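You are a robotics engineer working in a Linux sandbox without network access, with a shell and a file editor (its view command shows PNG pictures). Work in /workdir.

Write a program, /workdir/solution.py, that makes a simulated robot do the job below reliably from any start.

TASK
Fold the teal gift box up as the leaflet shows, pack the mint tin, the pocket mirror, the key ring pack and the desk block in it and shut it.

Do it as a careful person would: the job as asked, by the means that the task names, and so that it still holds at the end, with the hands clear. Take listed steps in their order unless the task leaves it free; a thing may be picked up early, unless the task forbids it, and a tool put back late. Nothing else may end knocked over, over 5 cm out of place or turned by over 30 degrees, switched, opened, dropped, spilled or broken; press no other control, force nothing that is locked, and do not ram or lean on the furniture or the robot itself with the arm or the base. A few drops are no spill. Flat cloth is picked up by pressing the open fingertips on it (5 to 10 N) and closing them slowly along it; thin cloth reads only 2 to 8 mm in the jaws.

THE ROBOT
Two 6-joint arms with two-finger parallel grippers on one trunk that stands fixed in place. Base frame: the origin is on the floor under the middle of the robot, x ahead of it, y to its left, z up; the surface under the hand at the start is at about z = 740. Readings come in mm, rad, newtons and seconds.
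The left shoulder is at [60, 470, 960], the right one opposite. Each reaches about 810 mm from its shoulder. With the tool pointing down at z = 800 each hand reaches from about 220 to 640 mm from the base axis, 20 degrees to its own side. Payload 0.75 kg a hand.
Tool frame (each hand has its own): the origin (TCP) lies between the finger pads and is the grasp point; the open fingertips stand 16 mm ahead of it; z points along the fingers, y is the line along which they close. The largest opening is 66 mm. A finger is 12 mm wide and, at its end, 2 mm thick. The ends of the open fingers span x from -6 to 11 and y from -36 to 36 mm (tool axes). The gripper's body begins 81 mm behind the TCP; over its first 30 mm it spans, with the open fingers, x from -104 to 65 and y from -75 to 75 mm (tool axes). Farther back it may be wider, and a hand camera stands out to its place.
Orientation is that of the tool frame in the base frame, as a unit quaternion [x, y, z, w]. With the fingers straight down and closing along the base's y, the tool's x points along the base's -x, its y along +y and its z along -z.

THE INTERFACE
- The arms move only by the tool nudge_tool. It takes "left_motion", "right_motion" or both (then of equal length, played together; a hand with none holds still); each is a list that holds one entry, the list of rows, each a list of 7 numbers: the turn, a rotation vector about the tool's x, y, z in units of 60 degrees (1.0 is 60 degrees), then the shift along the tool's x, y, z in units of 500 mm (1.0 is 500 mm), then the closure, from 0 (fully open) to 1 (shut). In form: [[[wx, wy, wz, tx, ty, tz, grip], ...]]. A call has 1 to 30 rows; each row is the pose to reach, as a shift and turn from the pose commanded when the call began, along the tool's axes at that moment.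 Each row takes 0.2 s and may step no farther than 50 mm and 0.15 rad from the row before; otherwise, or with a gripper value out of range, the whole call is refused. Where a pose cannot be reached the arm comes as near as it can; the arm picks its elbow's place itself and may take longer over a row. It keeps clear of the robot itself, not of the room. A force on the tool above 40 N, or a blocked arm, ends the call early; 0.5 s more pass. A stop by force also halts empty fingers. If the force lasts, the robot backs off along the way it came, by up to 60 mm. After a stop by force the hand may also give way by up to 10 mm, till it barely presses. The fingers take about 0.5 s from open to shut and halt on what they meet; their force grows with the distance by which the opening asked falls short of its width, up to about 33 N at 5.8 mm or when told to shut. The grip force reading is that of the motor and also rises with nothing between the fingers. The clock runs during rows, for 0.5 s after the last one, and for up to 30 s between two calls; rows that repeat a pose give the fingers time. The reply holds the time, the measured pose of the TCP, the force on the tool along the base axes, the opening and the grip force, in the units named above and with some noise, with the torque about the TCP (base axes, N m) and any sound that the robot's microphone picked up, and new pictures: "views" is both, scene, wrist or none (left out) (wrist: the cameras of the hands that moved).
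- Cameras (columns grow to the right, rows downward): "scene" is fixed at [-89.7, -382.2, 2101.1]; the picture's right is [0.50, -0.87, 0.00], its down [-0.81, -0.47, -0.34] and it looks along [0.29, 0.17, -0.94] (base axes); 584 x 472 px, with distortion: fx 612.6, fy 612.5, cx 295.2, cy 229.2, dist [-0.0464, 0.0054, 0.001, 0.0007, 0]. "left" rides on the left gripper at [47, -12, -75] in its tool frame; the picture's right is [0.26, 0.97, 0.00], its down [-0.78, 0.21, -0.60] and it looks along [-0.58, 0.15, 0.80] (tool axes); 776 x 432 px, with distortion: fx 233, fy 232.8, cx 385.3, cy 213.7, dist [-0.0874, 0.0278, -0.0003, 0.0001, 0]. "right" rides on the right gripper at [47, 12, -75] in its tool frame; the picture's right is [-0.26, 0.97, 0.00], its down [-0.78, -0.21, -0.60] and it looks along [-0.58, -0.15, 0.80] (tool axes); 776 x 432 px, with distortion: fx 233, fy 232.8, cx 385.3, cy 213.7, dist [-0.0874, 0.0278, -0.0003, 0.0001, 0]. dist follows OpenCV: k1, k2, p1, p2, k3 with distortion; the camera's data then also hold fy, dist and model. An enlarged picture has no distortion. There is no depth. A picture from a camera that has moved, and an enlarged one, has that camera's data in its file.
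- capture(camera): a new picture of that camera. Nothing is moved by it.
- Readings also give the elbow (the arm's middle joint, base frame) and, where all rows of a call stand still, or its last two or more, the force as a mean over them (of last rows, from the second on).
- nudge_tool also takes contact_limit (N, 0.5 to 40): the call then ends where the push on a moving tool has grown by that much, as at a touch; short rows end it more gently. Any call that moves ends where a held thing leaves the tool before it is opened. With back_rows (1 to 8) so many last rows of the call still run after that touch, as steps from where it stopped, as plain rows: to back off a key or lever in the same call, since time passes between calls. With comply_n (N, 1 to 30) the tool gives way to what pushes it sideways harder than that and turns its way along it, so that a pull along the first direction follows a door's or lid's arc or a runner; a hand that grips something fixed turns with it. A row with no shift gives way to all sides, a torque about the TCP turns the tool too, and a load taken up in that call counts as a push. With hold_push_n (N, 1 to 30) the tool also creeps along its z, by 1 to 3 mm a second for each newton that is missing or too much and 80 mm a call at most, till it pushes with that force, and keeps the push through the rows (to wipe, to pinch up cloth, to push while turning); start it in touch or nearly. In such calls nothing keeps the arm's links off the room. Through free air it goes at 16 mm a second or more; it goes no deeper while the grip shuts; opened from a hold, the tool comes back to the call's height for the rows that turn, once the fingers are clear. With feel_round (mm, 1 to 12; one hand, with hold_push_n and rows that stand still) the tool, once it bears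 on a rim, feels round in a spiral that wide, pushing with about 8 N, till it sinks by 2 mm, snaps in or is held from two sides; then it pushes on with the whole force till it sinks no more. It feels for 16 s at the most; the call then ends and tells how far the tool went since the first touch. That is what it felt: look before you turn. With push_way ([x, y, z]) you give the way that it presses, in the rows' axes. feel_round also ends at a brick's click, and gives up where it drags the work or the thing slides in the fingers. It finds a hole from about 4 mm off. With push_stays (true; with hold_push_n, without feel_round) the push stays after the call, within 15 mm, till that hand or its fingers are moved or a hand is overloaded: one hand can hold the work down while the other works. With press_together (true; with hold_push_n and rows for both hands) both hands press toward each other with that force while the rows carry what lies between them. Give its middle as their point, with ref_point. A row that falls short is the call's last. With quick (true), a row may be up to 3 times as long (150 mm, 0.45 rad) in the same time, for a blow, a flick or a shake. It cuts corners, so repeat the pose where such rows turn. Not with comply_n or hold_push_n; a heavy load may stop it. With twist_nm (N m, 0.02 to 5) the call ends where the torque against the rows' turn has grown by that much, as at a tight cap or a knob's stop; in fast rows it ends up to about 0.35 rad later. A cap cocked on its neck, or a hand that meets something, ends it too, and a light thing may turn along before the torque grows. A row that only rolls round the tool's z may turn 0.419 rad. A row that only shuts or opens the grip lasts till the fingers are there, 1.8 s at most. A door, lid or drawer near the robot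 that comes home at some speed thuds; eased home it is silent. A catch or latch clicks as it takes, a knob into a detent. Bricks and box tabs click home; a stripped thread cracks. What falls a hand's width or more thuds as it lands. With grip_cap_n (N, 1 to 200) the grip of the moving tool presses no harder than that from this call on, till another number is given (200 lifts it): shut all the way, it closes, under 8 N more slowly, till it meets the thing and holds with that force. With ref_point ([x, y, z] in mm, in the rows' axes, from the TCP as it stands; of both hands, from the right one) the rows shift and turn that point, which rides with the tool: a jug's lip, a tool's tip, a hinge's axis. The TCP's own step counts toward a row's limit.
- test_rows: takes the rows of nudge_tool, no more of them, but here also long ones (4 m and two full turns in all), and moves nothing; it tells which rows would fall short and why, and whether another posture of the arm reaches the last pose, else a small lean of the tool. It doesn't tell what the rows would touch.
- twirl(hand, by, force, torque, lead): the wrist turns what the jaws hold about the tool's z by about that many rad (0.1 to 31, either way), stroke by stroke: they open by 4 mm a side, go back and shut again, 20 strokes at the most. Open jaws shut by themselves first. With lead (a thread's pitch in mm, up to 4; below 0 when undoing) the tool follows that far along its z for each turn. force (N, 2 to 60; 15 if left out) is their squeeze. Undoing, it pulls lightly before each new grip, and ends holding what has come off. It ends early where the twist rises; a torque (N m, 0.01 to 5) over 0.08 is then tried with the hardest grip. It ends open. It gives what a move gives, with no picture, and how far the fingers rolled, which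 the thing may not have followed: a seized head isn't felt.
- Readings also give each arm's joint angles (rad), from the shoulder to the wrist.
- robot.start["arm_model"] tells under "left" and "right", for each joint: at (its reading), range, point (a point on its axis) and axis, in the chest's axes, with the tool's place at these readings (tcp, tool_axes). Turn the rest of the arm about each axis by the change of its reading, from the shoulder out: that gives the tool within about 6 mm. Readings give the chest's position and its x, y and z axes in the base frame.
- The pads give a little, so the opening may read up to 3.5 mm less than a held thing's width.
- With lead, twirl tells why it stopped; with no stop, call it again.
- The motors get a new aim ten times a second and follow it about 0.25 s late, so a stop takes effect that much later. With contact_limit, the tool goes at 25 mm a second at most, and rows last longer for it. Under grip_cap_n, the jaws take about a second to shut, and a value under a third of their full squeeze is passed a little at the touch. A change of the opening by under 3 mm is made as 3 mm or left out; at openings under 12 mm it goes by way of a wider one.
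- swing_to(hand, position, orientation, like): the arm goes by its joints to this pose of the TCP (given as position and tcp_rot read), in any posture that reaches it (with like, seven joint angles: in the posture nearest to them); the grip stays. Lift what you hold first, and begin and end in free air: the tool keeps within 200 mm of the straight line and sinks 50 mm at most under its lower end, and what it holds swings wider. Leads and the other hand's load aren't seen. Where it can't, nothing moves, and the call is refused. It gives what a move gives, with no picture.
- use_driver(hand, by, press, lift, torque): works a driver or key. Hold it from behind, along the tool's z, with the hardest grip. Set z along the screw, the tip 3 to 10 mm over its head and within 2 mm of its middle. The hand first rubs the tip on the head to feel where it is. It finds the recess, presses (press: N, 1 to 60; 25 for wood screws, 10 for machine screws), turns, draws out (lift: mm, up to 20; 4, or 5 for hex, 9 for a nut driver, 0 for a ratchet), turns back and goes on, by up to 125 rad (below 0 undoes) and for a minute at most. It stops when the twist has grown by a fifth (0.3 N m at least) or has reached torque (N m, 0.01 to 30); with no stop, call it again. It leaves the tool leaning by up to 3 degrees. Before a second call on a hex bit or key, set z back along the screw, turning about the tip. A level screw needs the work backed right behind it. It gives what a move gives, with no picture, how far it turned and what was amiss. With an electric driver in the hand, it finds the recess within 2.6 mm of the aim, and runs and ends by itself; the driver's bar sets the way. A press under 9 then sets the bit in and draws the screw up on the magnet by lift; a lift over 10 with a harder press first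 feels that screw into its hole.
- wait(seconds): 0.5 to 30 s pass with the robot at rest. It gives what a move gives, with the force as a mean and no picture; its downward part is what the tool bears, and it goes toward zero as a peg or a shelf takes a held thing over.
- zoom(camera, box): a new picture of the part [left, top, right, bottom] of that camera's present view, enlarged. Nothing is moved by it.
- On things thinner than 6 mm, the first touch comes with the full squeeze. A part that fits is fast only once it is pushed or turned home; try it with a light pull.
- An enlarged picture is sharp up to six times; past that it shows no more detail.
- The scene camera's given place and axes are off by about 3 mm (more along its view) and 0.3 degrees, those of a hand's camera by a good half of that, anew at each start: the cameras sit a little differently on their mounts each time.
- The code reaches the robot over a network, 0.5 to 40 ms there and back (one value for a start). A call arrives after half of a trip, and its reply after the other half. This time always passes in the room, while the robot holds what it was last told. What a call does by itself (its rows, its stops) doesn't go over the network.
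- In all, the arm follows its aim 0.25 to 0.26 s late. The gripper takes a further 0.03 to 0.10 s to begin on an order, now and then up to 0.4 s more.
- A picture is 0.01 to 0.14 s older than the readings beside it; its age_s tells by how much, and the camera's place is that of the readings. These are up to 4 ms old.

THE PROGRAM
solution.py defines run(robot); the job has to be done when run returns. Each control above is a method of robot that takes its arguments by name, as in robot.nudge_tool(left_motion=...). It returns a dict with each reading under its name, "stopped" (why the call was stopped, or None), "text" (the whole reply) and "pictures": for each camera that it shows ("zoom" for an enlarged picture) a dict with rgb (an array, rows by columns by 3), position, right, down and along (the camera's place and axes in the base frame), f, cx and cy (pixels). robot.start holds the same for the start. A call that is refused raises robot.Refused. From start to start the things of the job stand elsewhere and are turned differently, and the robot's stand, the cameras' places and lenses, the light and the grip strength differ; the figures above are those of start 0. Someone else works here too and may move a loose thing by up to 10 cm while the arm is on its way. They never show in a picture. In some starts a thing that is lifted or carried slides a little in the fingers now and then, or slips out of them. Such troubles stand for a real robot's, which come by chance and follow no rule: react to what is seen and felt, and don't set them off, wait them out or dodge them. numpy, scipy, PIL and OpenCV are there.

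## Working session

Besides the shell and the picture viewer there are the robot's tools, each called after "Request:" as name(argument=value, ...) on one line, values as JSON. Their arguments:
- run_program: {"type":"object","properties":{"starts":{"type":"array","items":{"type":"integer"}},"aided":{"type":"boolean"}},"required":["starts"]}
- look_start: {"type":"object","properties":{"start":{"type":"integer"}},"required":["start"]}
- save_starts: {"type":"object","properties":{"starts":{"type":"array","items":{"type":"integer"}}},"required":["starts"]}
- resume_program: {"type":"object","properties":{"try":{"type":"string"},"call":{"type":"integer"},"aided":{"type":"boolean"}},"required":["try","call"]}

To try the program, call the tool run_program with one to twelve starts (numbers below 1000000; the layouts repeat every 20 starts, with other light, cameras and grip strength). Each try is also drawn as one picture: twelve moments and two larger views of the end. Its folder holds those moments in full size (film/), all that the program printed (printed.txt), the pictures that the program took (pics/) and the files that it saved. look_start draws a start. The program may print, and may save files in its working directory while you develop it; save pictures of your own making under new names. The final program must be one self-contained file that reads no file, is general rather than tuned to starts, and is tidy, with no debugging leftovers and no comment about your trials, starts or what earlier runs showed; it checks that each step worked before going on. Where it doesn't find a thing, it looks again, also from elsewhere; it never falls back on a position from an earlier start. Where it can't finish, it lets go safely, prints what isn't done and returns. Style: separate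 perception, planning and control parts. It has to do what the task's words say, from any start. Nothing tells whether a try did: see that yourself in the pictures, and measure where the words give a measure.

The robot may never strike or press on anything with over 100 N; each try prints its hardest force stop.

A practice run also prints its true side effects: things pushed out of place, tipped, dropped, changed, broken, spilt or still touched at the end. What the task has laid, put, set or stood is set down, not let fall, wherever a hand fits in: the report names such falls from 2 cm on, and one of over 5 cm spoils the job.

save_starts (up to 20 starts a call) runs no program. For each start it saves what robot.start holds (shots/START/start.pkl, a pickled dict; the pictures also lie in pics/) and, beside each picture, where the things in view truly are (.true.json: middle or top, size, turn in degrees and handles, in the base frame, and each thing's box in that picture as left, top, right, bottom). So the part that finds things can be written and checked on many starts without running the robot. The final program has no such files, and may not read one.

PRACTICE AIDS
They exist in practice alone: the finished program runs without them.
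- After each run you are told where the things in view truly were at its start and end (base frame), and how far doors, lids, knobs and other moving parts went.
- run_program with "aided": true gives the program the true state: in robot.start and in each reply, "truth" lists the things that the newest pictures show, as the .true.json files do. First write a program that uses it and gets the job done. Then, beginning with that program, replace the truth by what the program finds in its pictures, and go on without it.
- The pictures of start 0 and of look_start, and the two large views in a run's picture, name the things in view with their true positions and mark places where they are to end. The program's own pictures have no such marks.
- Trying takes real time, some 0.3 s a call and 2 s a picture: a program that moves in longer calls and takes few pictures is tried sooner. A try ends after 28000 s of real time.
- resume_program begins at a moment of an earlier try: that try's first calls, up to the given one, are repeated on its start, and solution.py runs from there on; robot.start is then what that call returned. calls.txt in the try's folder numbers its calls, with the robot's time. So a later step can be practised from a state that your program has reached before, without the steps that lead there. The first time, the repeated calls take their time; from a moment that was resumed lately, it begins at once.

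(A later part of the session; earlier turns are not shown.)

```bash
cd /workdir && ls && ls src dev runs && wc -l src/*.py dev/*.py && cat src/10_geometry.py src/20_box.py
```

```text
dev
pics
runs
shots
solution.py
src
start0
dev:
b.sh
dry.py
e1.py
e10.py
e11.py
e12.py
e13.py
e14.py
e15.py
e2.py
e3.py
e4.py
e5.py
e6.py
e7.py
e8.py
e9.py
harness.py
lib0.py
lib1.py
lib2.py
mk.sh
mont.py
o.sh
s1.py
s2.py
t1.py
t2.py
t3.py
t4.py
top.py
vis0.py
vis1.py

runs:
002_start1
003_start0
004_start10
005_start14
006_start14
007_start0
007_start10
007_start14
008_start10
009_start0
009_start10
010_start10
011_start10
012_start10
013_start10
014_start10
015_start10
016_start10
017_start10
018_start10
019_start10
020_start10
021_start10
022_start10
023_start10
024_start10
025_start0
025_start10
026_start10
027_start10
028_start10
029_start10
030_start10
031_start10
032_start10
033_start10
034_start10
035_start10
036_start10
037_start10
038_start10

src:
10_geometry.py
20_box.py
40_planning.py
50_control.py
60_job.py
   94 src/10_geometry.py
   94 src/20_box.py
  314 src/40_planning.py
  285 src/50_control.py
  208 src/60_job.py
   22 dev/dry.py
   13 dev/e1.py
   19 dev/e10.py
   21 dev/e11.py
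   31 dev/e12.py
   34 dev/e13.py
   34 dev/e14.py
   11 dev/e15.py
   17 dev/e2.py
   16 dev/e3.py
   11 dev/e4.py
   30 dev/e5.py
   17 dev/e6.py
   33 dev/e7.py
   23 dev/e8.py
   21 dev/e9.py
  113 dev/harness.py
  123 dev/lib0.py
   70 dev/lib1.py
   70 dev/lib2.py
   13 dev/mont.py
   12 dev/s1.py
   26 dev/s2.py
   13 dev/t1.py
   30 dev/t2.py
   12 dev/t3.py
   20 dev/t4.py
   13 dev/top.py
   66 dev/vis0.py
   66 dev/vis1.py
 1995 total
"""Fold the teal gift box, pack the four items in it and shut it.

Lengths are in mm, forces in N, angles in degrees (joint angles in rad).
Parts: geometry, the box model, perception, planning, control and the job.
"""
import math
import re
from collections import namedtuple

import cv2
import numpy as np
from scipy.optimize import least_squares
from scipy.spatial.transform import Rotation

# ============================================================================
# Geometry
# ============================================================================

TABLE = 740.0
X, Y, UP = np.eye(3)
inv = np.linalg.inv
norm = np.linalg.norm


def sin(degrees):
    return math.sin(math.radians(degrees))


def cos(degrees):
    return math.cos(math.radians(degrees))


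def wrap(degrees):
    return (degrees + 180) % 360 - 180


def unit(vector):
    return np.asarray(vector, float) / norm(vector)


def heading(vector):
    return math.degrees(math.atan2(vector[1], vector[0]))


def from_rotvec(vector):
    return cv2.Rodrigues(np.asarray(vector, float))[0]


def to_rotvec(rotation):
    return Rotation.from_matrix(rotation).as_rotvec()


def turn(axis, degrees):
    return from_rotvec(unit(axis) * math.radians(degrees))


def pose(position, rotation):
    result = np.eye(4)
    result[:3, :3], result[:3, 3] = rotation, position
    return result


def table_pose(x, y, yaw):
    return pose([x, y, TABLE], turn(UP, yaw))


def about(point, rotation):
    """The motion that applies a rotation about a point."""
    return pose(point - rotation @ point, rotation)


def twist(vector):
    return pose(vector[:3], from_rotvec(vector[3:]))


def shifted(frame, offset):
    return pose(frame[:3, 3] + offset, frame[:3, :3])


def apply(frame, points):
    return np.asarray(points, float) @ frame[:3, :3].T + frame[:3, 3]


def blend(start, end, share):
    swing = to_rotvec(start[:3, :3].T @ end[:3, :3])
    return pose(start[:3, 3] + (end[:3, 3] - start[:3, 3]) * share,
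                start[:3, :3] @ from_rotvec(swing * share))


def gap(start, end):
    """Distance (mm) and turn (rad) between two poses."""
    return (norm(end[:3, 3] - start[:3, 3]),
            norm(to_rotvec(start[:3, :3].T @ end[:3, :3])))


# ============================================================================
# The box model
#
# Box frame: the origin is on the table under the middle of the base, +y runs
# toward the lid and +x toward the right side. Outlines are those of the flat
# blank, counter-clockwise from the crease; a fold angle is 0 when flat.
# ============================================================================

CARD = 3.0
Panel = namedtuple('Panel', 'parent crease outward width outline')


def make_panel(parent, outline):
    """A panel whose crease runs from the outline's last point to its first."""
    outline = np.array([[x, y, 0.0] for x, y in outline])
    crease = (outline[0] + outline[-1]) / 2 + UP * CARD / 2
    outward = unit(np.cross(UP, outline[0] - outline[-1]))
    width = ((outline - crease) @ outward).max()
    return Panel(parent, crease, outward, width, outline)


def make_panels():
    def mirrored(outline):
        return [(-x, y) for x, y in outline[::-1]]

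    def symmetric(half):
        return half + mirrored(half)

    panels = {'base': make_panel(None, symmetric([(96.5, -101.5), (96.5, 101.5)]))}
    for name, parent, half in (
            ('front wall', 'base', [(-97.8, -101.5), (-97.8, -151.6)]),
            ('wall top', 'front wall', [(-93.8, -151.6), (-93.8, -158)]),
            ('inner wall', 'wall top', [(-93.8, -158), (-90.7, -205.6)]),
            ('back wall', 'base', [(97.8, 101.5), (97.8, 153.2)]),
            ('lid', 'back wall', [(91.6, 153.2), (91.6, 346)]),
            ('lid flap', 'lid', [(87, 346), (75.6, 388)])):
        panels[name] = make_panel(parent, symmetric(half))
    for name, parent, outline in (
            ('side', 'base', [(96.5, -98), (146.2, -98), (146.2, 98), (96.5, 98)]),
            ('front ear', 'side', [(99.2, -98), (99.2, -157.2), (134, -157.2),
                                   (144, -136.8), (144, -98)]),
            ('back ear', 'side', [(144, 98), (144, 136.8), (134, 156.4),
                                  (99.2, 156.4), (99.2, 98)]),
            ('lid wing', 'lid', [(91.6, 159), (105, 165), (118, 178), (134, 204.8),
                                 (134, 322.8), (91.6, 339)])):
        for hand, points in (('right ', outline), ('left ', mirrored(outline))):
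            panels[hand + name] = make_panel(
                hand + parent if parent == 'side' else parent, points)
    return panels


PANELS = make_panels()


class Box:
    """Where the box stands and how far each crease is folded."""

    def __init__(self, frame, angles=None):
        self.frame = frame
        self.angles = dict(angles or {name: 0.0 for name in PANELS})

    def point(self, x, y, z=CARD):
        return apply(self.frame, [x, y, z])

    def direction(self, vector):
        return self.frame[:3, :3] @ vector

    def panel_frames(self, **folds):
        """For each panel, the motion that takes it from the flat blank to the world."""
        angles = {**self.angles, **folds}
        frames = {'base': self.frame}
        for name, panel in PANELS.items():
            if panel.parent:
                fold = turn(np.cross(panel.outward, UP), angles[name])
                frames[name] = frames[panel.parent] @ about(panel.crease, fold)
        return frames

    def crease(self, name):
        """Middle of a crease and the way that its panel points when unfolded."""
        panel = PANELS[name]
        parent = self.panel_frames()[panel.parent]
        return apply(parent, panel.crease), parent[:3, :3] @ panel.outward


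def springback(angle):
    """The angle at which a crease stays after it was held at the given one."""
    return max(0.0, 0.635 * (angle - 10))


def overfold(angle):
    """The angle at which a crease has to be held so as to stay at the given one."""
    return angle / 0.635 + 10
```

```bash
cd /workdir && cat src/40_planning.py
```

```text
# ============================================================================
# Planning
#
# A plan is a list of steps. Each gives the tool's true pose, the opening to
# ask for, and the force and torque that the tool is to put on the work.
# ============================================================================

MAX_OPENING = 66.0
FINGERTIP = 16.0
TRAVEL_HEIGHT = 130.0
SHOULDERS = {'left': np.array([60.0, 470.0, 960.0]), 'right': np.array([60.0, -470.0, 960.0])}
TABLE_FRICTION = 0.3

Step = namedtuple('Step', 'tool opening wrench rows', defaults=(None, np.zeros(6), 1))


def tool_axes(closing, toward=X, lean=0.0):
    """Fingers down and closing along one direction, then the hand leant toward another."""
    closing = unit([closing[0], closing[1], 0])
    upright = np.stack([np.cross(UP, closing), closing, -UP], 1)
    return turn(np.cross(UP, toward), lean) @ upright


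def fingertip(point, rotation, opening=None, push=(0, 0, 0), aside=0.0, rows=1):
    """The step that puts a fingertip, so far aside of the tool's axis, at a point."""
    lever = rotation @ [0, aside, FINGERTIP]
    wrench = np.r_[push, np.cross(lever, push) / 1000]
    return Step(pose(point - lever, rotation), opening, wrench, rows)


def reaching_axes(side, *points):
    """The natural orientation for pressing at these points, leant as the reach needs."""
    spans = [(point - SHOULDERS[side]) * [1, 1, 0] for point in points]
    span = max(spans, key=norm)
    lean = math.degrees(math.asin(np.clip((norm(span) - 565) / 216, 0, 0.65)))
    return tool_axes(np.cross(UP, span), -span, lean)


def parking_pose(side):
    sign = 1 if side == 'left' else -1
    return pose([300, sign * 330, TABLE + 240], tool_axes(turn(UP, -sign * 30) @ Y))


class Slide:
    """Steps that press a spot of the box and slide it from one pose to another."""
    PRESS = 9.0

    def __init__(self, side, start, goal, spot):
        self.path = [apply(blend(start, goal, share), [*spot, CARD]) for share in (0, 0.3, 0.6, 1)]
        self.rotation = reaching_axes(side, *self.path)
        self.down = -self.PRESS * UP
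        self.pull = self.down + 0.4 * self.PRESS * unit(self.path[-1] - self.path[0] + 1e-6)
        self.end = self.path[-1]

    def above(self):
        return fingertip(self.path[0] + 75 * UP, self.rotation, 0)

    def touch(self):
        return [fingertip(self.path[0] + 4 * UP, self.rotation),
                fingertip(self.path[0], self.rotation, push=self.down, rows=3)]

    def draw(self):
        return [fingertip(point, self.rotation, push=self.pull) for point in self.path + [self.end]]

    def make_up(self, moved):
        """Aim past the end by as much as the hand has trailed."""
        self.end = self.end + (self.path[-1] - self.path[0] - moved) * [1, 1, 0]

    def finish(self):
        return [fingertip(self.end, self.rotation, push=self.pull, rows=3),
                fingertip(self.end + 8 * UP, self.rotation, rows=2),
                fingertip(self.end + 75 * UP, self.rotation)]


class FlapStroke:
    """Steps that fold a flap up from the table with one hand.

    The inner fingertip pins the card just inside the crease and the outer
    finger takes the flap's edge. The hand then rolls about the inner tip.
    """
    LEVEL, INSET, PRESS = -2.5, 5.0, 33.0

    def __init__(self, box, names, along, sign):
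        crease, self.outward = box.crease(names[0])
        self.origin = crease + CARD / 2 * UP + along * np.cross(UP, self.outward)
        self.sign = sign
        self.angle = sum(box.angles[name] for name in names)
        last = PANELS[names[-1]]
        edge = apply(box.panel_frames()[names[-1]], last.crease + last.width * last.outward)
        self.reach = max((edge - crease) @ self.outward, 0.0)
        self.span = self.reach + self.INSET - 1
        self.deep = last.width
        self.wide = min(self.span + 9, MAX_OPENING)

    def step(self, inset, roll, width, opening=None, height=0.0, press=0.0, rows=1):
        rotation = tool_axes(self.sign * self.outward, -self.outward, roll)
        point = self.origin - (inset + 1) * self.outward + height * UP
        push = -press * (UP + 0.06 * self.outward)
        return fingertip(point, rotation, opening, push, -self.sign * (width / 2 + 1), rows)

    def above(self, height, rows=1):
        return self.step(self.INSET, self.LEVEL, self.wide, self.wide, height, rows=rows)

    def take_edge(self):
        return [self.step(self.INSET, self.LEVEL, self.wide, press=8, rows=2),
                self.step(self.INSET, self.LEVEL, self.wide, press=self.PRESS, rows=3),
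                self.step(self.INSET, self.LEVEL, self.span, max(self.span - 14, 0), press=self.PRESS),
                self.step(self.INSET, self.LEVEL, self.span, press=self.PRESS, rows=4)]

    def lift(self, start, end, per_row):
        return [self.step(self.INSET, roll, self.span, press=self.PRESS)
                for roll in np.linspace(start, end, math.ceil((end - start) / per_row) + 1)[1:]]

    def let_down(self, roll):
        """Roll back until the crease no longer pushes, then let go."""
        held = self.angle + roll + 5
        slack = max(roll - held + springback(held), 3)
        return [self.step(self.INSET, slack, self.span, press=12, rows=5),
                self.step(self.INSET, slack, self.span, height=4, rows=2),
                self.step(self.INSET + 3, slack, self.wide, self.wide, height=6, rows=2),
                self.step(self.INSET + 3, 0, self.wide, height=75, rows=4)]

    def pinch(self, press):
        return [self.step(self.INSET, self.LEVEL, self.wide, press=press, rows=3),
                self.step(2, 0, CARD, 0, press=press, rows=6),
                self.step(2, 0, CARD, 0, press=press, rows=3)]

    def roll_over(self, roll, press):
        return [self.step(2, part, CARD, press=press)
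                for part in np.linspace(0, roll, math.ceil(roll / 3) + 1)[1:]]

    def roll_back(self, start, end, press):
        steps = [self.step(2, roll, CARD, press=press)
                 for roll in np.linspace(start, end, math.ceil((start - end) / 7) + 1)[1:]]
        return steps + [self.step(2, end, CARD, height=4, rows=2),
                        self.step(14, end, 30, 30, height=6, rows=3),
                        self.step(14, 0, 30, height=70, rows=4)]

    def astride(self, height, press=0.0, rows=1):
        return self.step(self.deep, 2, MAX_OPENING, MAX_OPENING, height, press, rows)

    def leaning(self, angle, rows=2):
        """With the inner tip far inside the crease, the outer finger holds the flap at an angle."""
        roll = float(np.clip(angle - 84, 2, 54))
        radius = self.deep if angle - roll < 90 else (self.deep * sin(roll) + 1) / sin(angle - roll)
        width = min(self.deep * cos(roll) + radius * cos(angle - roll) + 0.5, MAX_OPENING)
        return self.step(self.deep, roll, width, width, press=self.PRESS - 1, rows=rows)

    def fold_over(self, angle):
        return ([self.astride(5), self.astride(0, self.PRESS - 1, rows=4)]
                + [self.leaning(part, 2 if part < 125 else 4)
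                   for part in np.linspace(self.angle, angle, 11)])

    def come_back(self, angle):
        steps = [self.leaning(part, 1) for part in np.linspace(angle, 85, 7)]
        return ([step._replace(opening=min(step.opening + 8, MAX_OPENING)) for step in steps]
                + [self.astride(0, 10, rows=2), self.astride(5, rows=2), self.astride(75)])


class Carry:
    """Steps that take a standing wall by its faces and slide the box to a pose."""

    def __init__(self, box, name, goal, sign):
        crease, outward = box.crease(name)
        rotation = tool_axes(sign * outward, outward, 90 - box.angles[name])
        self.grasp = fingertip(crease - 20 * rotation[:, 2], rotation).tool
        self.path = [blend(box.frame, goal, share) @ inv(box.frame) @ self.grasp
                     for share in (0.25, 0.5, 0.75, 1)]

    @staticmethod
    def over(tool):
        return shifted(tool, -55 * tool[:3, 2])

    def take(self):
        return [Step(self.grasp), Step(self.grasp, 0, rows=3), Step(self.grasp, rows=2)]

    def draw(self):
        return [Step(tool) for tool in self.path] + [Step(self.path[-1], rows=2)]

    def leave(self):
        return [Step(self.path[-1], 34, rows=3), Step(self.over(self.path[-1]))]


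class EarStroke:
    """Steps that swing an ear inward with one hand.

    The inner fingertip pins the box where the ear is to end, and the outer
    finger closes toward it along an arc about the ear's crease. The hand leans
    more and more away from the side wall on the way.
    """
    PRESS = 24.0

    def __init__(self, box, name, sign):
        self.hinge, self.along = box.crease(name)
        self.inward = -box.crease(PANELS[name].parent)[1]
        self.sign = sign
        self.start = box.angles[name] - 27
        self.end, self.lean = (104, 0) if box.angles[name] < 35 else (139, 18)
        self.radius = min(31.5 / sin((self.end + 4 - self.start) / 2), 42)
        self.pin = self.on_arc(self.end + 4, self.radius + 3)

    def on_arc(self, angle, radius):
        point = self.hinge + radius * (cos(angle) * self.along + sin(angle) * self.inward)
        return np.array([point[0], point[1], TABLE + CARD])

    def step(self, angle, height=0.0, press=0.0, rows=1):
        share = (angle - self.start) / (self.end - self.start)
        outer = self.on_arc(angle, self.radius + 6 * share - 3)
        outward, width = unit(outer - self.pin), min(norm(outer - self.pin), MAX_OPENING)
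        away = unit(((outer + self.pin) / 2 - self.hinge) * [1, 1, 0])
        lean = self.lean * min(1.3 * share, 1)
        rotation = turn(np.cross(UP, away), lean) @ tool_axes(self.sign * outward, -outward, 3)
        return fingertip(self.pin + (height + 6 * sin(lean)) * UP, rotation, width, -press * UP,
                         -self.sign * (width / 2 + 1), rows)

    def sweep(self, start, end, press):
        count = math.ceil(abs(end - start) / 10)
        return [self.step(angle, 0, press) for angle in np.linspace(start, end, count + 1)[1:]]

    def swing_in(self):
        return ([self.step(self.start, 5), self.step(self.start, 0, self.PRESS, rows=3)]
                + self.sweep(self.start, self.end - 7, self.PRESS))

    def swing_back(self):
        free = max(springback(self.end) - 20, self.start)
        return (self.sweep(self.end - 7, free, self.PRESS)
                + [self.step(free, 5, rows=2), self.step(free, 70)])


class Hold:
    """Steps that pin the box with the closed fingers, leant away from the other hand."""
    PRESS = 30.0

    def __init__(self, box, spot, away, lean=25):
        self.point = box.point(*spot, CARD + 6 * sin(lean))
        self.rotation = tool_axes(np.cross(away, UP), away, lean)

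    def above(self):
        return fingertip(self.point + 85 * UP, self.rotation, 0)

    def press(self, brace=np.zeros(3), rows=1):
        return fingertip(self.point, self.rotation, push=brace - self.PRESS * UP, rows=rows)

    def take(self):
        return [fingertip(self.point + 4 * UP, self.rotation), self.press(rows=4)]

    def leave(self):
        return [fingertip(self.point + 4 * UP, self.rotation, rows=3), self.above()]


class FrontWall:
    """Steps that raise the front wall and roll the inner wall over the ears.

    The outer finger holds the front wall and the inner fingertip guides the
    inner wall. Their places are given as (out from the crease, up from the table).
    """
    LEAN, GRIP = 38.0, 42.0

    def __init__(self, box, sign):
        crease, self.outward = box.crease('front wall')
        self.origin, self.sign = crease - CARD / 2 * UP, sign
        self.rest = box.angles['front wall']

    def step(self, outer, lean, width, push=(0, 0), opening=None, rows=1):
        rotation = tool_axes(self.sign * self.outward, self.outward, lean)
        point = self.origin + outer[0] * self.outward + outer[1] * UP
        return fingertip(point, rotation, width if opening is None else opening,
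                         push[0] * self.outward + push[1] * UP, self.sign * width / 2, rows)

    def under(self, angle, rows=1):
        """The outer fingertip under the wall at this angle, with the push that it takes."""
        force = 0.22 * max(angle - max(self.rest, springback(angle)), 0)
        return self.step((self.GRIP * cos(angle) + 1.5, self.GRIP * sin(angle) + 1), self.LEAN,
                         MAX_OPENING, (-force * sin(angle), force * cos(angle)), rows=rows)

    def entry(self, distance):
        """The outer fingertip just outside the wall, drawn back along the tool."""
        start = (66, 1) if self.rest < 20 else (52 * cos(self.rest - 15), 52 * sin(self.rest - 15))
        return self.step((start[0] + distance * sin(self.LEAN), start[1] + distance * cos(self.LEAN)),
                         self.LEAN, MAX_OPENING)

    def scoop(self):
        if self.rest >= 20:
            return [self.under(self.rest, rows=3)]
        return [self.step((68, 1), self.LEAN, MAX_OPENING, (0, -4), rows=2),
                self.step((50, 1), self.LEAN, MAX_OPENING, (-3, -2), rows=4),
                self.step((45, 6), self.LEAN, MAX_OPENING, (-3, 2), rows=3)]

    def raise_wall(self):
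        angles = (20, 35, 50, 65, 77, 86)
        return [self.under(angle, rows=4) for angle in angles if angle > self.rest]

    def lower_wall(self):
        self.rest = springback(86)
        return [self.under(angle, rows=2) for angle in (75, 60, 45)] + [self.entry(0), self.entry(70)]

    def roll_over(self):
        steps = [self.step((2.5, 44), 48, MAX_OPENING, (-8, 0), rows=3),
                 self.step((2.5, 44), 48, 52, (-8, 0), rows=3)]
        for angle, push in ((155, (-8, -1)), (170, (-8, -4)), (185, (-7, -7)), (200, (-5, -9)),
                            (215, (-3, -10)), (230, (-2, -10)), (245, (0, -9)), (258, (0, -8))):
            top = np.interp(angle, [155, 258], [0, 80])
            inner = np.array([-6.4 * sin(top) + 38 * cos(angle), 52 + 6.4 * cos(top) + 38 * sin(angle)])
            span = np.array([2.0, min(44, inner[1])]) - inner
            steps.append(self.step(inner + span, -heading(span), norm(span), push, rows=4))
        return steps

    def squeeze(self):
        return [self.step((1.5, 14), 0, 9.4, (0, -8), 0, rows=4), self.step((1.5, 14), 0, 9.4, (0, -8), 0, rows=6)]

    def leave(self):
        return [self.step((1.5, 14), 0, 9.4, opening=0, rows=2), self.step((14, 16), 0, 34, rows=3),
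                self.step((14, 100), 0, 34)]
```

```bash
cd /workdir && cat src/50_control.py src/60_job.py
```

```text
# ============================================================================
# Control
# ============================================================================

class Stopped(Exception):
    """A motion could not be planned or ended before its last row."""


class Chain:
    """Kinematics of one arm, from the model that the robot reports."""
    JOINTS = [0, 1, 3, 4, 5, 6]

    def __init__(self, model, chest):
        def column(key):
            return np.array(model[key], float)[self.JOINTS]

        self.rest, self.limits = column('at'), column('range')
        self.points = column('point') + chest
        self.axes = np.array([unit(axis) for axis in column('axis')])
        tool = Rotation.from_matrix(np.array(model['tool_axes']).T).as_matrix()
        self.tool = pose(np.array(model['tcp']) + chest, tool)

    def links(self, joints):
        """The tool's pose, and a point on each joint's axis with that axis."""
        frame, points, axes = np.eye(4), [], []
        for point, axis, angle in zip(self.points, self.axes, joints - self.rest):
            points.append(frame[:3, :3] @ point + frame[:3, 3])
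            axes.append(frame[:3, :3] @ axis)
            frame = frame @ about(point, from_rotvec(axis * angle))
        return frame @ self.tool, np.array(points), np.array(axes)

    def forward(self, joints):
        return self.links(joints)[0]

    def jacobian(self, joints):
        tool, points, axes = self.links(joints)
        return tool, np.vstack([np.cross(axes, tool[:3, 3] - points).T, axes.T])

    def weight_torques(self, joints):
        tool, points, axes = self.links(joints)
        masses = ((0.8, (points[1] + points[2]) / 2, 2),
                  (0.7, (points[2] + points[4]) / 2, 3),
                  (0.9, 0.55 * points[4] + 0.45 * tool[:3, 3] - 8 * tool[:3, 0], 6))
        torques = np.zeros(6)
        for mass, centre, carriers in masses:
            moments = np.cross(centre - points, -9.81e-3 * mass * UP)
            torques[:carriers] += (axes * moments).sum(1)[:carriers]
        return torques

    def inverse(self, goal, joints):
        """The joint angles near the given ones that reach a pose, or None."""
        scale = np.array([1, 1, 1, 200, 200, 200.0])
        for _ in range(60):
            tool, jacobian = self.jacobian(joints)
            swing = to_rotvec(goal[:3, :3] @ tool[:3, :3].T)
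            error = np.r_[goal[:3, 3] - tool[:3, 3], swing] * scale
            if norm(error) < 0.05:
                return joints
            jacobian *= scale[:, None]
            change = np.linalg.solve(jacobian.T @ jacobian + 100 * np.eye(6), jacobian.T @ error)
            joints = np.clip(joints + change * min(1, 0.4 / np.abs(change).max()), *self.limits.T)
        return None

    def posture(self, goal):
        """The elbow-up joint angles that reach a pose, or None."""
        azimuth = math.radians(heading(goal[:3, 3] - self.points[0]))
        yaw = math.radians(heading(np.cross(goal[:3, 1], UP)))
        roll = np.clip((azimuth - yaw + math.pi) % math.tau - math.pi, -2.9, 2.9)
        return self.inverse(goal, np.array([azimuth, 0.4, 1.3, 0, 1.5, roll]))


class Hand:
    """One arm: turns wanted poses and pushes into poses to command.

    The joints are soft and have friction, so each command leads its aim by the
    friction lag, the sag under the arm's weight and the give under the push.
    """
    LAG = np.radians([0.28, 0.75, 0.45, 0.22, 0.22, 0.4])
    SAG = np.radians([0, 0.19, 0.11, 0, 0, 0])
    GIVE = np.radians([0.55, 0.2, 0.25, 0.57, 0.57, 1.0])

    def __init__(self, side, start):
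        self.side = side
        self.chain = Chain(start['arm_model'][side], np.array(start['chest position']))
        self.offsets = np.zeros(6)
        self.mount = np.eye(4)
        self.read(start)
        self.opening = self.width
        self.forget_command()

    def read(self, reply):
        rotation = Rotation.from_quat(reply[self.side + '_tcp_rot']).as_matrix()
        self.reading = pose(reply[self.side + '_position'], rotation)
        coarse = np.array(reply[self.side + '_joint angles'])[Chain.JOINTS]
        fine = self.chain.inverse(self.reading, coarse)
        self.joints = coarse if fine is None else fine
        self.width = reply[self.side + '_grip_width']
        self.force = np.array(reply[self.side + '_force'])
        self.squeeze = reply[self.side + '_gripper_force']

    def forget_command(self):
        """After a stop the robot's command is the pose that it reads."""
        self.command, self.aim = self.reading, self.joints
        self.lead, self.give, self.relief, self.bias, self.wrench = np.zeros((5, 6))

    @property
    def tool(self):
        return self.chain.forward(self.joints + self.offsets)

    @property
    def aimed_tool(self):
        return self.chain.forward(self.aim + self.offsets)

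    def posture(self, goal):
        joints = self.chain.posture(goal)
        if joints is None:
            raise Stopped(f'the {self.side} hand cannot reach {goal[:3, 3].round()}')
        return joints - self.offsets

    def aim_at(self, joints, wrench):
        """Under a firm press the lead is kept from adding to the motors' downward force."""
        levers = self.chain.jacobian(joints)[1].T * [1e-3, 1e-3, 1e-3, 1, 1, 1]
        compliance = self.GIVE[:, None] * levers
        give = compliance @ wrench
        travel = joints + give - self.aim - self.give
        self.lead = np.clip(self.lead + travel / math.radians(0.15), -1, 1)
        rise = np.linalg.lstsq(compliance, self.lead * self.LAG, rcond=1e-4)[0][2]
        self.relief = -compliance[:, 2] * rise * np.interp(-wrench[2], [14, 22], [0, 1])
        self.aim, self.give, self.wrench = joints, give, wrench
        return self.row()

    def row(self):
        sag = self.SAG * self.chain.weight_torques(self.aim)
        joints = self.aim + self.give + self.relief + self.lead * self.LAG - sag + self.bias
        return self.chain.forward(joints), self.opening

    def rows_needed(self, step, pace):
        distance, angle = gap(self.aimed_tool, step.tool)
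        push = norm(step.wrench[:3] - self.wrench[:3])
        return max(step.rows, math.ceil(max(distance / pace, angle * 300 / pace, push / 8) - 1e-3))

    def rows_to(self, step, count):
        start, wrench, opening = self.aimed_tool, self.wrench, self.opening
        rows = []
        for share in np.arange(1, count + 1) / count:
            joints = self.chain.inverse(blend(start, step.tool, share), self.aim + self.offsets)
            if joints is None:
                raise Stopped(f'the {self.side} hand cannot reach {step.tool[:3, 3].round()}')
            if step.opening is not None:
                self.opening = opening + (step.opening - opening) * share
            rows.append(self.aim_at(joints - self.offsets, wrench + (step.wrench - wrench) * share))
        return rows

    def rows_by_joints(self, goal):
        start, end = self.aim, self.posture(goal)
        distance, angle = gap(self.aimed_tool, goal)
        count = math.ceil(max(distance / 38, angle / 0.12, np.abs(end - start).max() / 0.13, 1))
        return [self.aim_at(start + (end - start) * share, np.zeros(6))
                for share in np.arange(1, count + 1) / count]

    def trim_row(self):
        """A row that takes out what the joints still miss of their aim."""
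        error = self.aim - self.joints
        off = np.abs(error) > np.radians([0.1, 0.1, 0.12, 0.25, 0.25, 0.4])
        engaged = np.abs(self.lead) > 0.99
        short = engaged & (np.sign(error) == np.sign(self.lead))
        self.bias = self.bias + off * error * np.where(short, 0.8, 0.5 * engaged)
        self.lead = np.where(off & ~short, np.sign(error), self.lead)
        return self.row()


class Rig:
    """Both arms and the cameras behind the robot's interface."""

    def __init__(self, robot):
        self.robot = robot
        self.hands = {side: Hand(side, robot.start) for side in ('left', 'right')}

    def note(self, reply):
        for hand in self.hands.values():
            if hand.side + '_position' in reply:
                hand.read(reply)
        return reply

    def move(self, pace=30, **plans):
        """Play lists of steps, given under 'left' and 'right', at up to pace mm a row."""
        options = {key: plans.pop(key) for key in list(plans) if key not in self.hands}
        before = {side: dict(vars(self.hands[side])) for side in plans}
        rows = {side: [] for side in plans}
        try:
            for steps in zip(*plans.values()):
                moves = [(self.hands[side], step) for side, step in zip(plans, steps)]
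                count = max(hand.rows_needed(step, pace) for hand, step in moves)
                for hand, step in moves:
                    rows[hand.side] += hand.rows_to(step, count)
        except Stopped:
            for side, state in before.items():
                vars(self.hands[side]).update(state)
            raise
        self.send(rows, **options)

    def send(self, rows, steady=False, **options):
        """Play rows; if steady, go on where the robot stops because the grip has eased."""
        while any(rows.values()):
            rows = self.split_long_rows(rows)
            motions = {}
            for side, track in rows.items():
                hand = self.hands[side]
                motions[side + '_motion'] = [[self.encode(inv(hand.command) @ tool, opening)
                                              for tool, opening in track[:30]]]
                hand.command = track[:30][-1][0]
            reply = self.note(self.robot.nudge_tool(**motions, **options))
            eased = re.search(r'row (\d+).*left the tool', reply['stopped'] or '')
            if eased and steady:
                for side in rows:
                    self.hands[side].command = self.hands[side].reading
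                played = int(eased[1])
                rows = {side: track[played:] or track[-1:] for side, track in rows.items()}
            elif reply['stopped'] or 'out of reach' in reply['text']:
                for side in rows:
                    self.hands[side].forget_command()
                raise Stopped(reply['stopped'] or 'out of reach')
            else:
                rows = {side: track[30:] for side, track in rows.items()}

    def split_long_rows(self, rows):
        last = {side: self.hands[side].command for side in rows}
        result = {side: [] for side in rows}
        for together in zip(*rows.values()):
            gaps = [gap(last[side], tool) for side, (tool, _) in zip(rows, together)]
            count = max(1, math.ceil(max(max(d / 49, a / 0.148) for d, a in gaps)))
            for side, (tool, opening) in zip(rows, together):
                result[side] += [(blend(last[side], tool, (i + 1) / count), opening)
                                 for i in range(count)]
                last[side] = tool
        return result

    @staticmethod
    def encode(change, opening):
        row = np.r_[to_rotvec(change[:3, :3]) / (math.pi / 3), change[:3, 3] / 500,
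                    np.clip(1 - opening / MAX_OPENING, 0, 1)]
        return [float(value) for value in row]

    def travel(self, side, goal, opening=None, height=TRAVEL_HEIGHT):
        """Go to a pose through free air, by way of the given height over the table."""
        hand = self.hands[side]
        rows, start = [], hand.aimed_tool
        hand.posture(goal)
        far = norm((goal - start)[:2, 3]) > 40 or gap(start, goal)[1] > 0.35
        if far and start[2, 3] < TABLE + height - 5:
            step = Step(shifted(start, UP * (TABLE + height - start[2, 3])))
            rows += hand.rows_to(step, hand.rows_needed(step, 35))
        if opening is not None:
            hand.opening = opening
        if far and goal[2, 3] < TABLE + height - 5:
            rows += hand.rows_by_joints(shifted(goal, UP * (TABLE + height - goal[2, 3])))
        rows += hand.rows_by_joints(goal)
        self.send({side: rows + rows[-1:] * 2})
        if gap(hand.tool, goal)[0] > 8:
            self.anchor(side)

    def anchor(self, side):
        """Make the robot's command equal the one that is kept here (in free air)."""
        hand = self.hands[side]
        hand.bias = np.zeros(6)
        hand.command = hand.row()[0]
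        self.note(self.robot.swing_to(
            hand=side, position=hand.command[:3, 3].tolist(),
            orientation=Rotation.from_matrix(hand.command[:3, :3]).as_quat().tolist(),
            like=np.insert(hand.aim, 2, 0).tolist()))

    def trim(self, side):
        self.send({side: [self.hands[side].trim_row()]})

    def wait(self, seconds):
        self.note(self.robot.wait(seconds=seconds))

    def picture(self, camera):
        return self.note(self.robot.capture(camera=camera))['pictures'][camera]

    def enlarged(self, camera, window):
        reply = self.robot.zoom(camera=camera, box=[int(round(edge)) for edge in window])
        return self.note(reply)['pictures']['zoom']


# ============================================================================
# The job
# ============================================================================

class GiveUp(Exception):
    """A step could not be done."""


class Job:
    def __init__(self, robot):
        self.rig = Rig(robot)
        self.hands = self.rig.hands
        self.box = None

    def choose(self, side, options, steps_of):
        """Of several ways to do a thing, the reachable one that turns the wrist least."""
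        hand, best = self.hands[side], None
        for option in options:
            steps = steps_of(option)
            joints, cost = hand.chain.posture(steps[0].tool), 0.0
            for step in steps:
                if joints is not None:
                    joints = hand.chain.inverse(step.tool, joints)
                if joints is not None:
                    cost = max(cost, abs(joints[5]) + 0.3 * abs(joints[5] - hand.aim[5]))
            if joints is not None and (best is None or cost < best[0]):
                best = cost, option
        if best is None:
            raise Stopped(f'the {side} hand cannot reach its work')
        return best[1]

    def withdraw(self, side):
        """Let go after a stop and rise clear of the work."""
        hand = self.hands[side]
        start = hand.aimed_tool
        wider = min(hand.width + 12, MAX_OPENING)
        for steps in ([Step(shifted(start, 5 * UP), wider, rows=2)],
                      [Step(shifted(start, 70 * UP - 20 * start[:3, 2]))]):
            try:
                self.rig.move(**{side: steps})
            except Stopped:
                pass
        self.rig.anchor(side)

    def park(self, side):
        self.rig.travel(side, parking_pose(side))

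    def drag(self, goal, spots):
        """Press spots of the box with one or both hands and slide it to a pose."""
        plans = {side: Slide(side, self.box.frame, goal, spot) for side, spot in spots.items()}
        for side, plan in plans.items():
            self.rig.travel(side, plan.above().tool, 0)
        self.rig.move(**{side: plan.touch() for side, plan in plans.items()})
        before = {side: self.hands[side].tool for side in plans}
        self.rig.move(pace=18, **{side: plan.draw() for side, plan in plans.items()})
        for side, plan in plans.items():
            plan.make_up((self.hands[side].tool - before[side])[:3, 3])
        self.rig.move(pace=18, **{side: plan.finish() for side, plan in plans.items()})
        self.box.frame = goal

    def slide(self, x, y):
        """Shift the box by pressing on its base."""
        goal = pose([x, y, TABLE], self.box.frame[:3, :3])
        if gap(self.box.frame, goal)[0] > 12:
            self.drag(goal, {'right': (-20, -20)})

    def carry(self, x, y, yaw, wall='left side', side='right'):
        """Shift and turn the box by one of its standing walls."""
        goal = table_pose(x, y, yaw)
        sign = self.choose(side, (1, -1), lambda sign: Carry(self.box, wall, goal, sign).draw())
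        plan = Carry(self.box, wall, goal, sign)
        self.rig.travel(side, plan.over(plan.grasp), 34, height=90)
        self.rig.move(**{side: plan.take()}, grip_cap_n=20)
        self.rig.move(pace=16, **{side: plan.draw()})
        self.rig.move(**{side: plan.leave()})
        self.box.frame = goal

    def pry(self, stroke, names):
        """A flap that lies flat gives the fingertip little hold, so it is only started."""
        hand = self.hands['right']
        self.rig.move(right=stroke.take_edge() + stroke.lift(stroke.LEVEL, 3, 2), grip_cap_n=10)
        W = [hand.width]
        if stroke.angle < 3.5 * len(names):
            stages = (3, 10, 1.5, 17, 3), (10, 17, 1, 18, 3), (17, 47, 1.2, 19, 6)
        else:
            stages = (3, 20, 3, 17, 0), (20, 47, 2, 20, 6)
        for start, end, per_row, squeeze, pause in stages:
            self.rig.move(right=stroke.lift(start, end, per_row), pace=45, grip_cap_n=squeeze)
            W.append(hand.width)
            if stroke.angle < 10 and hand.squeeze < 3:
                break
            if pause:
                self.rig.wait(pause)
        log('  pry', names[0], 'from', stroke.angle, 'span', round(stroke.span, 1), 'w', W, hand.width, 'S', hand.squeeze, 'F', hand.force)
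        self.dev_angle(names)
        self.rig.move(right=stroke.let_down(end), pace=45)

    def overfold(self, stroke, names, roll):
        hand = self.hands['right']
        self.rig.move(right=stroke.pinch(26), grip_cap_n=200)
        w0 = hand.width
        self.rig.move(right=stroke.roll_over(roll, 12), pace=45)
        w1 = hand.width
        self.rig.wait(8)
        log('  pinch', names[0], 'from', stroke.angle, 'w', w0, w1, hand.width, 'F', hand.force, hand.tool[:3, 3] - hand.aimed_tool[:3, 3])
        self.dev_angle(names)
        self.rig.move(right=stroke.roll_back(roll, springback(90 + roll) - 88 - 6 * (len(names) - 1), 12), pace=45)

    def fold_over(self, stroke, names, angle):
        hand = self.hands['right']
        steps = stroke.fold_over(angle)
        self.rig.move(right=steps, pace=45, grip_cap_n=200, steady=True)
        w0 = hand.width
        self.rig.wait(8)
        log('  over', names[0], 'from', stroke.angle, 'to', angle, 'w', steps[-1].opening, w0, hand.width, hand.squeeze, 'F', hand.force, hand.tool[:3, 3] - hand.aimed_tool[:3, 3])
        self.dev_angle(names)
        self.rig.move(right=stroke.come_back(angle), pace=45, steady=True)

    def fold_flap(self, names, goal, along=0.0, roll=48):
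        """Fold a flap up stroke by stroke until it stays at the goal angle."""
        deepest = overfold(goal + 3)
        for _ in range(9):
            sign = self.choose('right', (1, -1), lambda sign: [
                FlapStroke(self.box, names, along, sign).step(2, part, CARD) for part in (0, 25, roll)])
            self.rig.travel('right', FlapStroke(self.box, names, along, sign).above(75).tool, MAX_OPENING, height=90)
            self.look('right')
            stroke = FlapStroke(self.box, names, along, sign)
            if stroke.angle >= goal:
                return
            try:
                if stroke.angle < 68:
                    self.rig.move(right=[stroke.above(60), stroke.above(6), stroke.above(6)])
                    self.rig.trim('right')
                    if stroke.angle < 22:
                        self.pry(stroke, names)
                    else:
                        self.overfold(stroke, names, roll)
                else:
                    self.rig.move(right=[stroke.astride(70), stroke.astride(56, rows=2)])
                    self.rig.trim('right')
                    self.fold_over(stroke, names, deepest)
                    deepest += 6
            except Stopped as reason:
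                log('  stopped', reason)
                self.withdraw('right')
        raise GiveUp(f'the {names[0]} does not come up')

    def fold_ear(self, name):
        hand = self.hands['right']
        for _ in range(4):
            sign = self.choose('right', (1, -1), lambda sign: EarStroke(self.box, name, sign).swing_in())
            stroke = EarStroke(self.box, name, sign)
            self.rig.travel('right', stroke.step(stroke.start, 75).tool, MAX_OPENING, height=90)
            self.look('right')
            if self.box.angles[name] > 72:
                return
            stroke = EarStroke(self.box, name, sign)
            try:
                self.rig.move(right=[stroke.step(stroke.start, 65)] * 2)
                self.rig.move(right=stroke.swing_in(), grip_cap_n=15)
                self.rig.wait(4)
                log('  ear', name, stroke.end, 'w', hand.width, 'S', hand.squeeze, 'F', hand.force)
                self.dev_angle([name, PANELS[name].parent])
                self.rig.move(right=stroke.swing_back())
                self.box.angles[name] = springback(stroke.end)
            except Stopped as reason:
                log('  stopped', reason)
                self.withdraw('right')

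    def raise_front(self, roll_over):
        left = self.hands['left']
        sign = self.choose('left', (1, -1), lambda sign: FrontWall(self.box, sign).raise_wall())
        hold = Hold(self.box, (0, 45), self.box.direction(Y))
        self.rig.travel('right', hold.above().tool, 0, height=90)
        self.rig.move(right=hold.take())
        self.rig.travel('left', FrontWall(self.box, sign).entry(90).tool, MAX_OPENING)
        self.look('left')
        plan = FrontWall(self.box, sign)
        self.rig.move(left=[plan.entry(70), plan.entry(8), plan.entry(8)], grip_cap_n=200)
        self.rig.trim('left')
        N = ['front wall', 'wall top', 'inner wall', 'left side', 'right side', 'left front ear', 'right front ear']

        def play(steps, trims=0):
            self.rig.move(left=steps, right=[hold.press(-0.5 * step.wrench[:3] * [1, 1, 0]) for step in steps])
            e0 = left.tool[:3, 3] - left.aimed_tool[:3, 3]
            for _ in range(trims):
                if gap(left.tool, left.aimed_tool)[0] > 2.5:
                    self.rig.trim('left')
            log('   L', e0, left.tool[:3, 3] - left.aimed_tool[:3, 3], left.force, 'w', left.width, left.squeeze)
            self.dev_angle(N, 'left')

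        bias = left.bias
        play(plan.scoop())
        for step in plan.raise_wall():
            play([step], 1)
        if roll_over:
            for step in plan.roll_over():
                play([step], 2)
            play(plan.squeeze())
            left.bias = bias
            play(plan.leave())
        else:
            self.rig.wait(6)
            left.bias = bias
            play(plan.lower_wall())
        self.rig.move(right=hold.leave())
        self.park('left')
```

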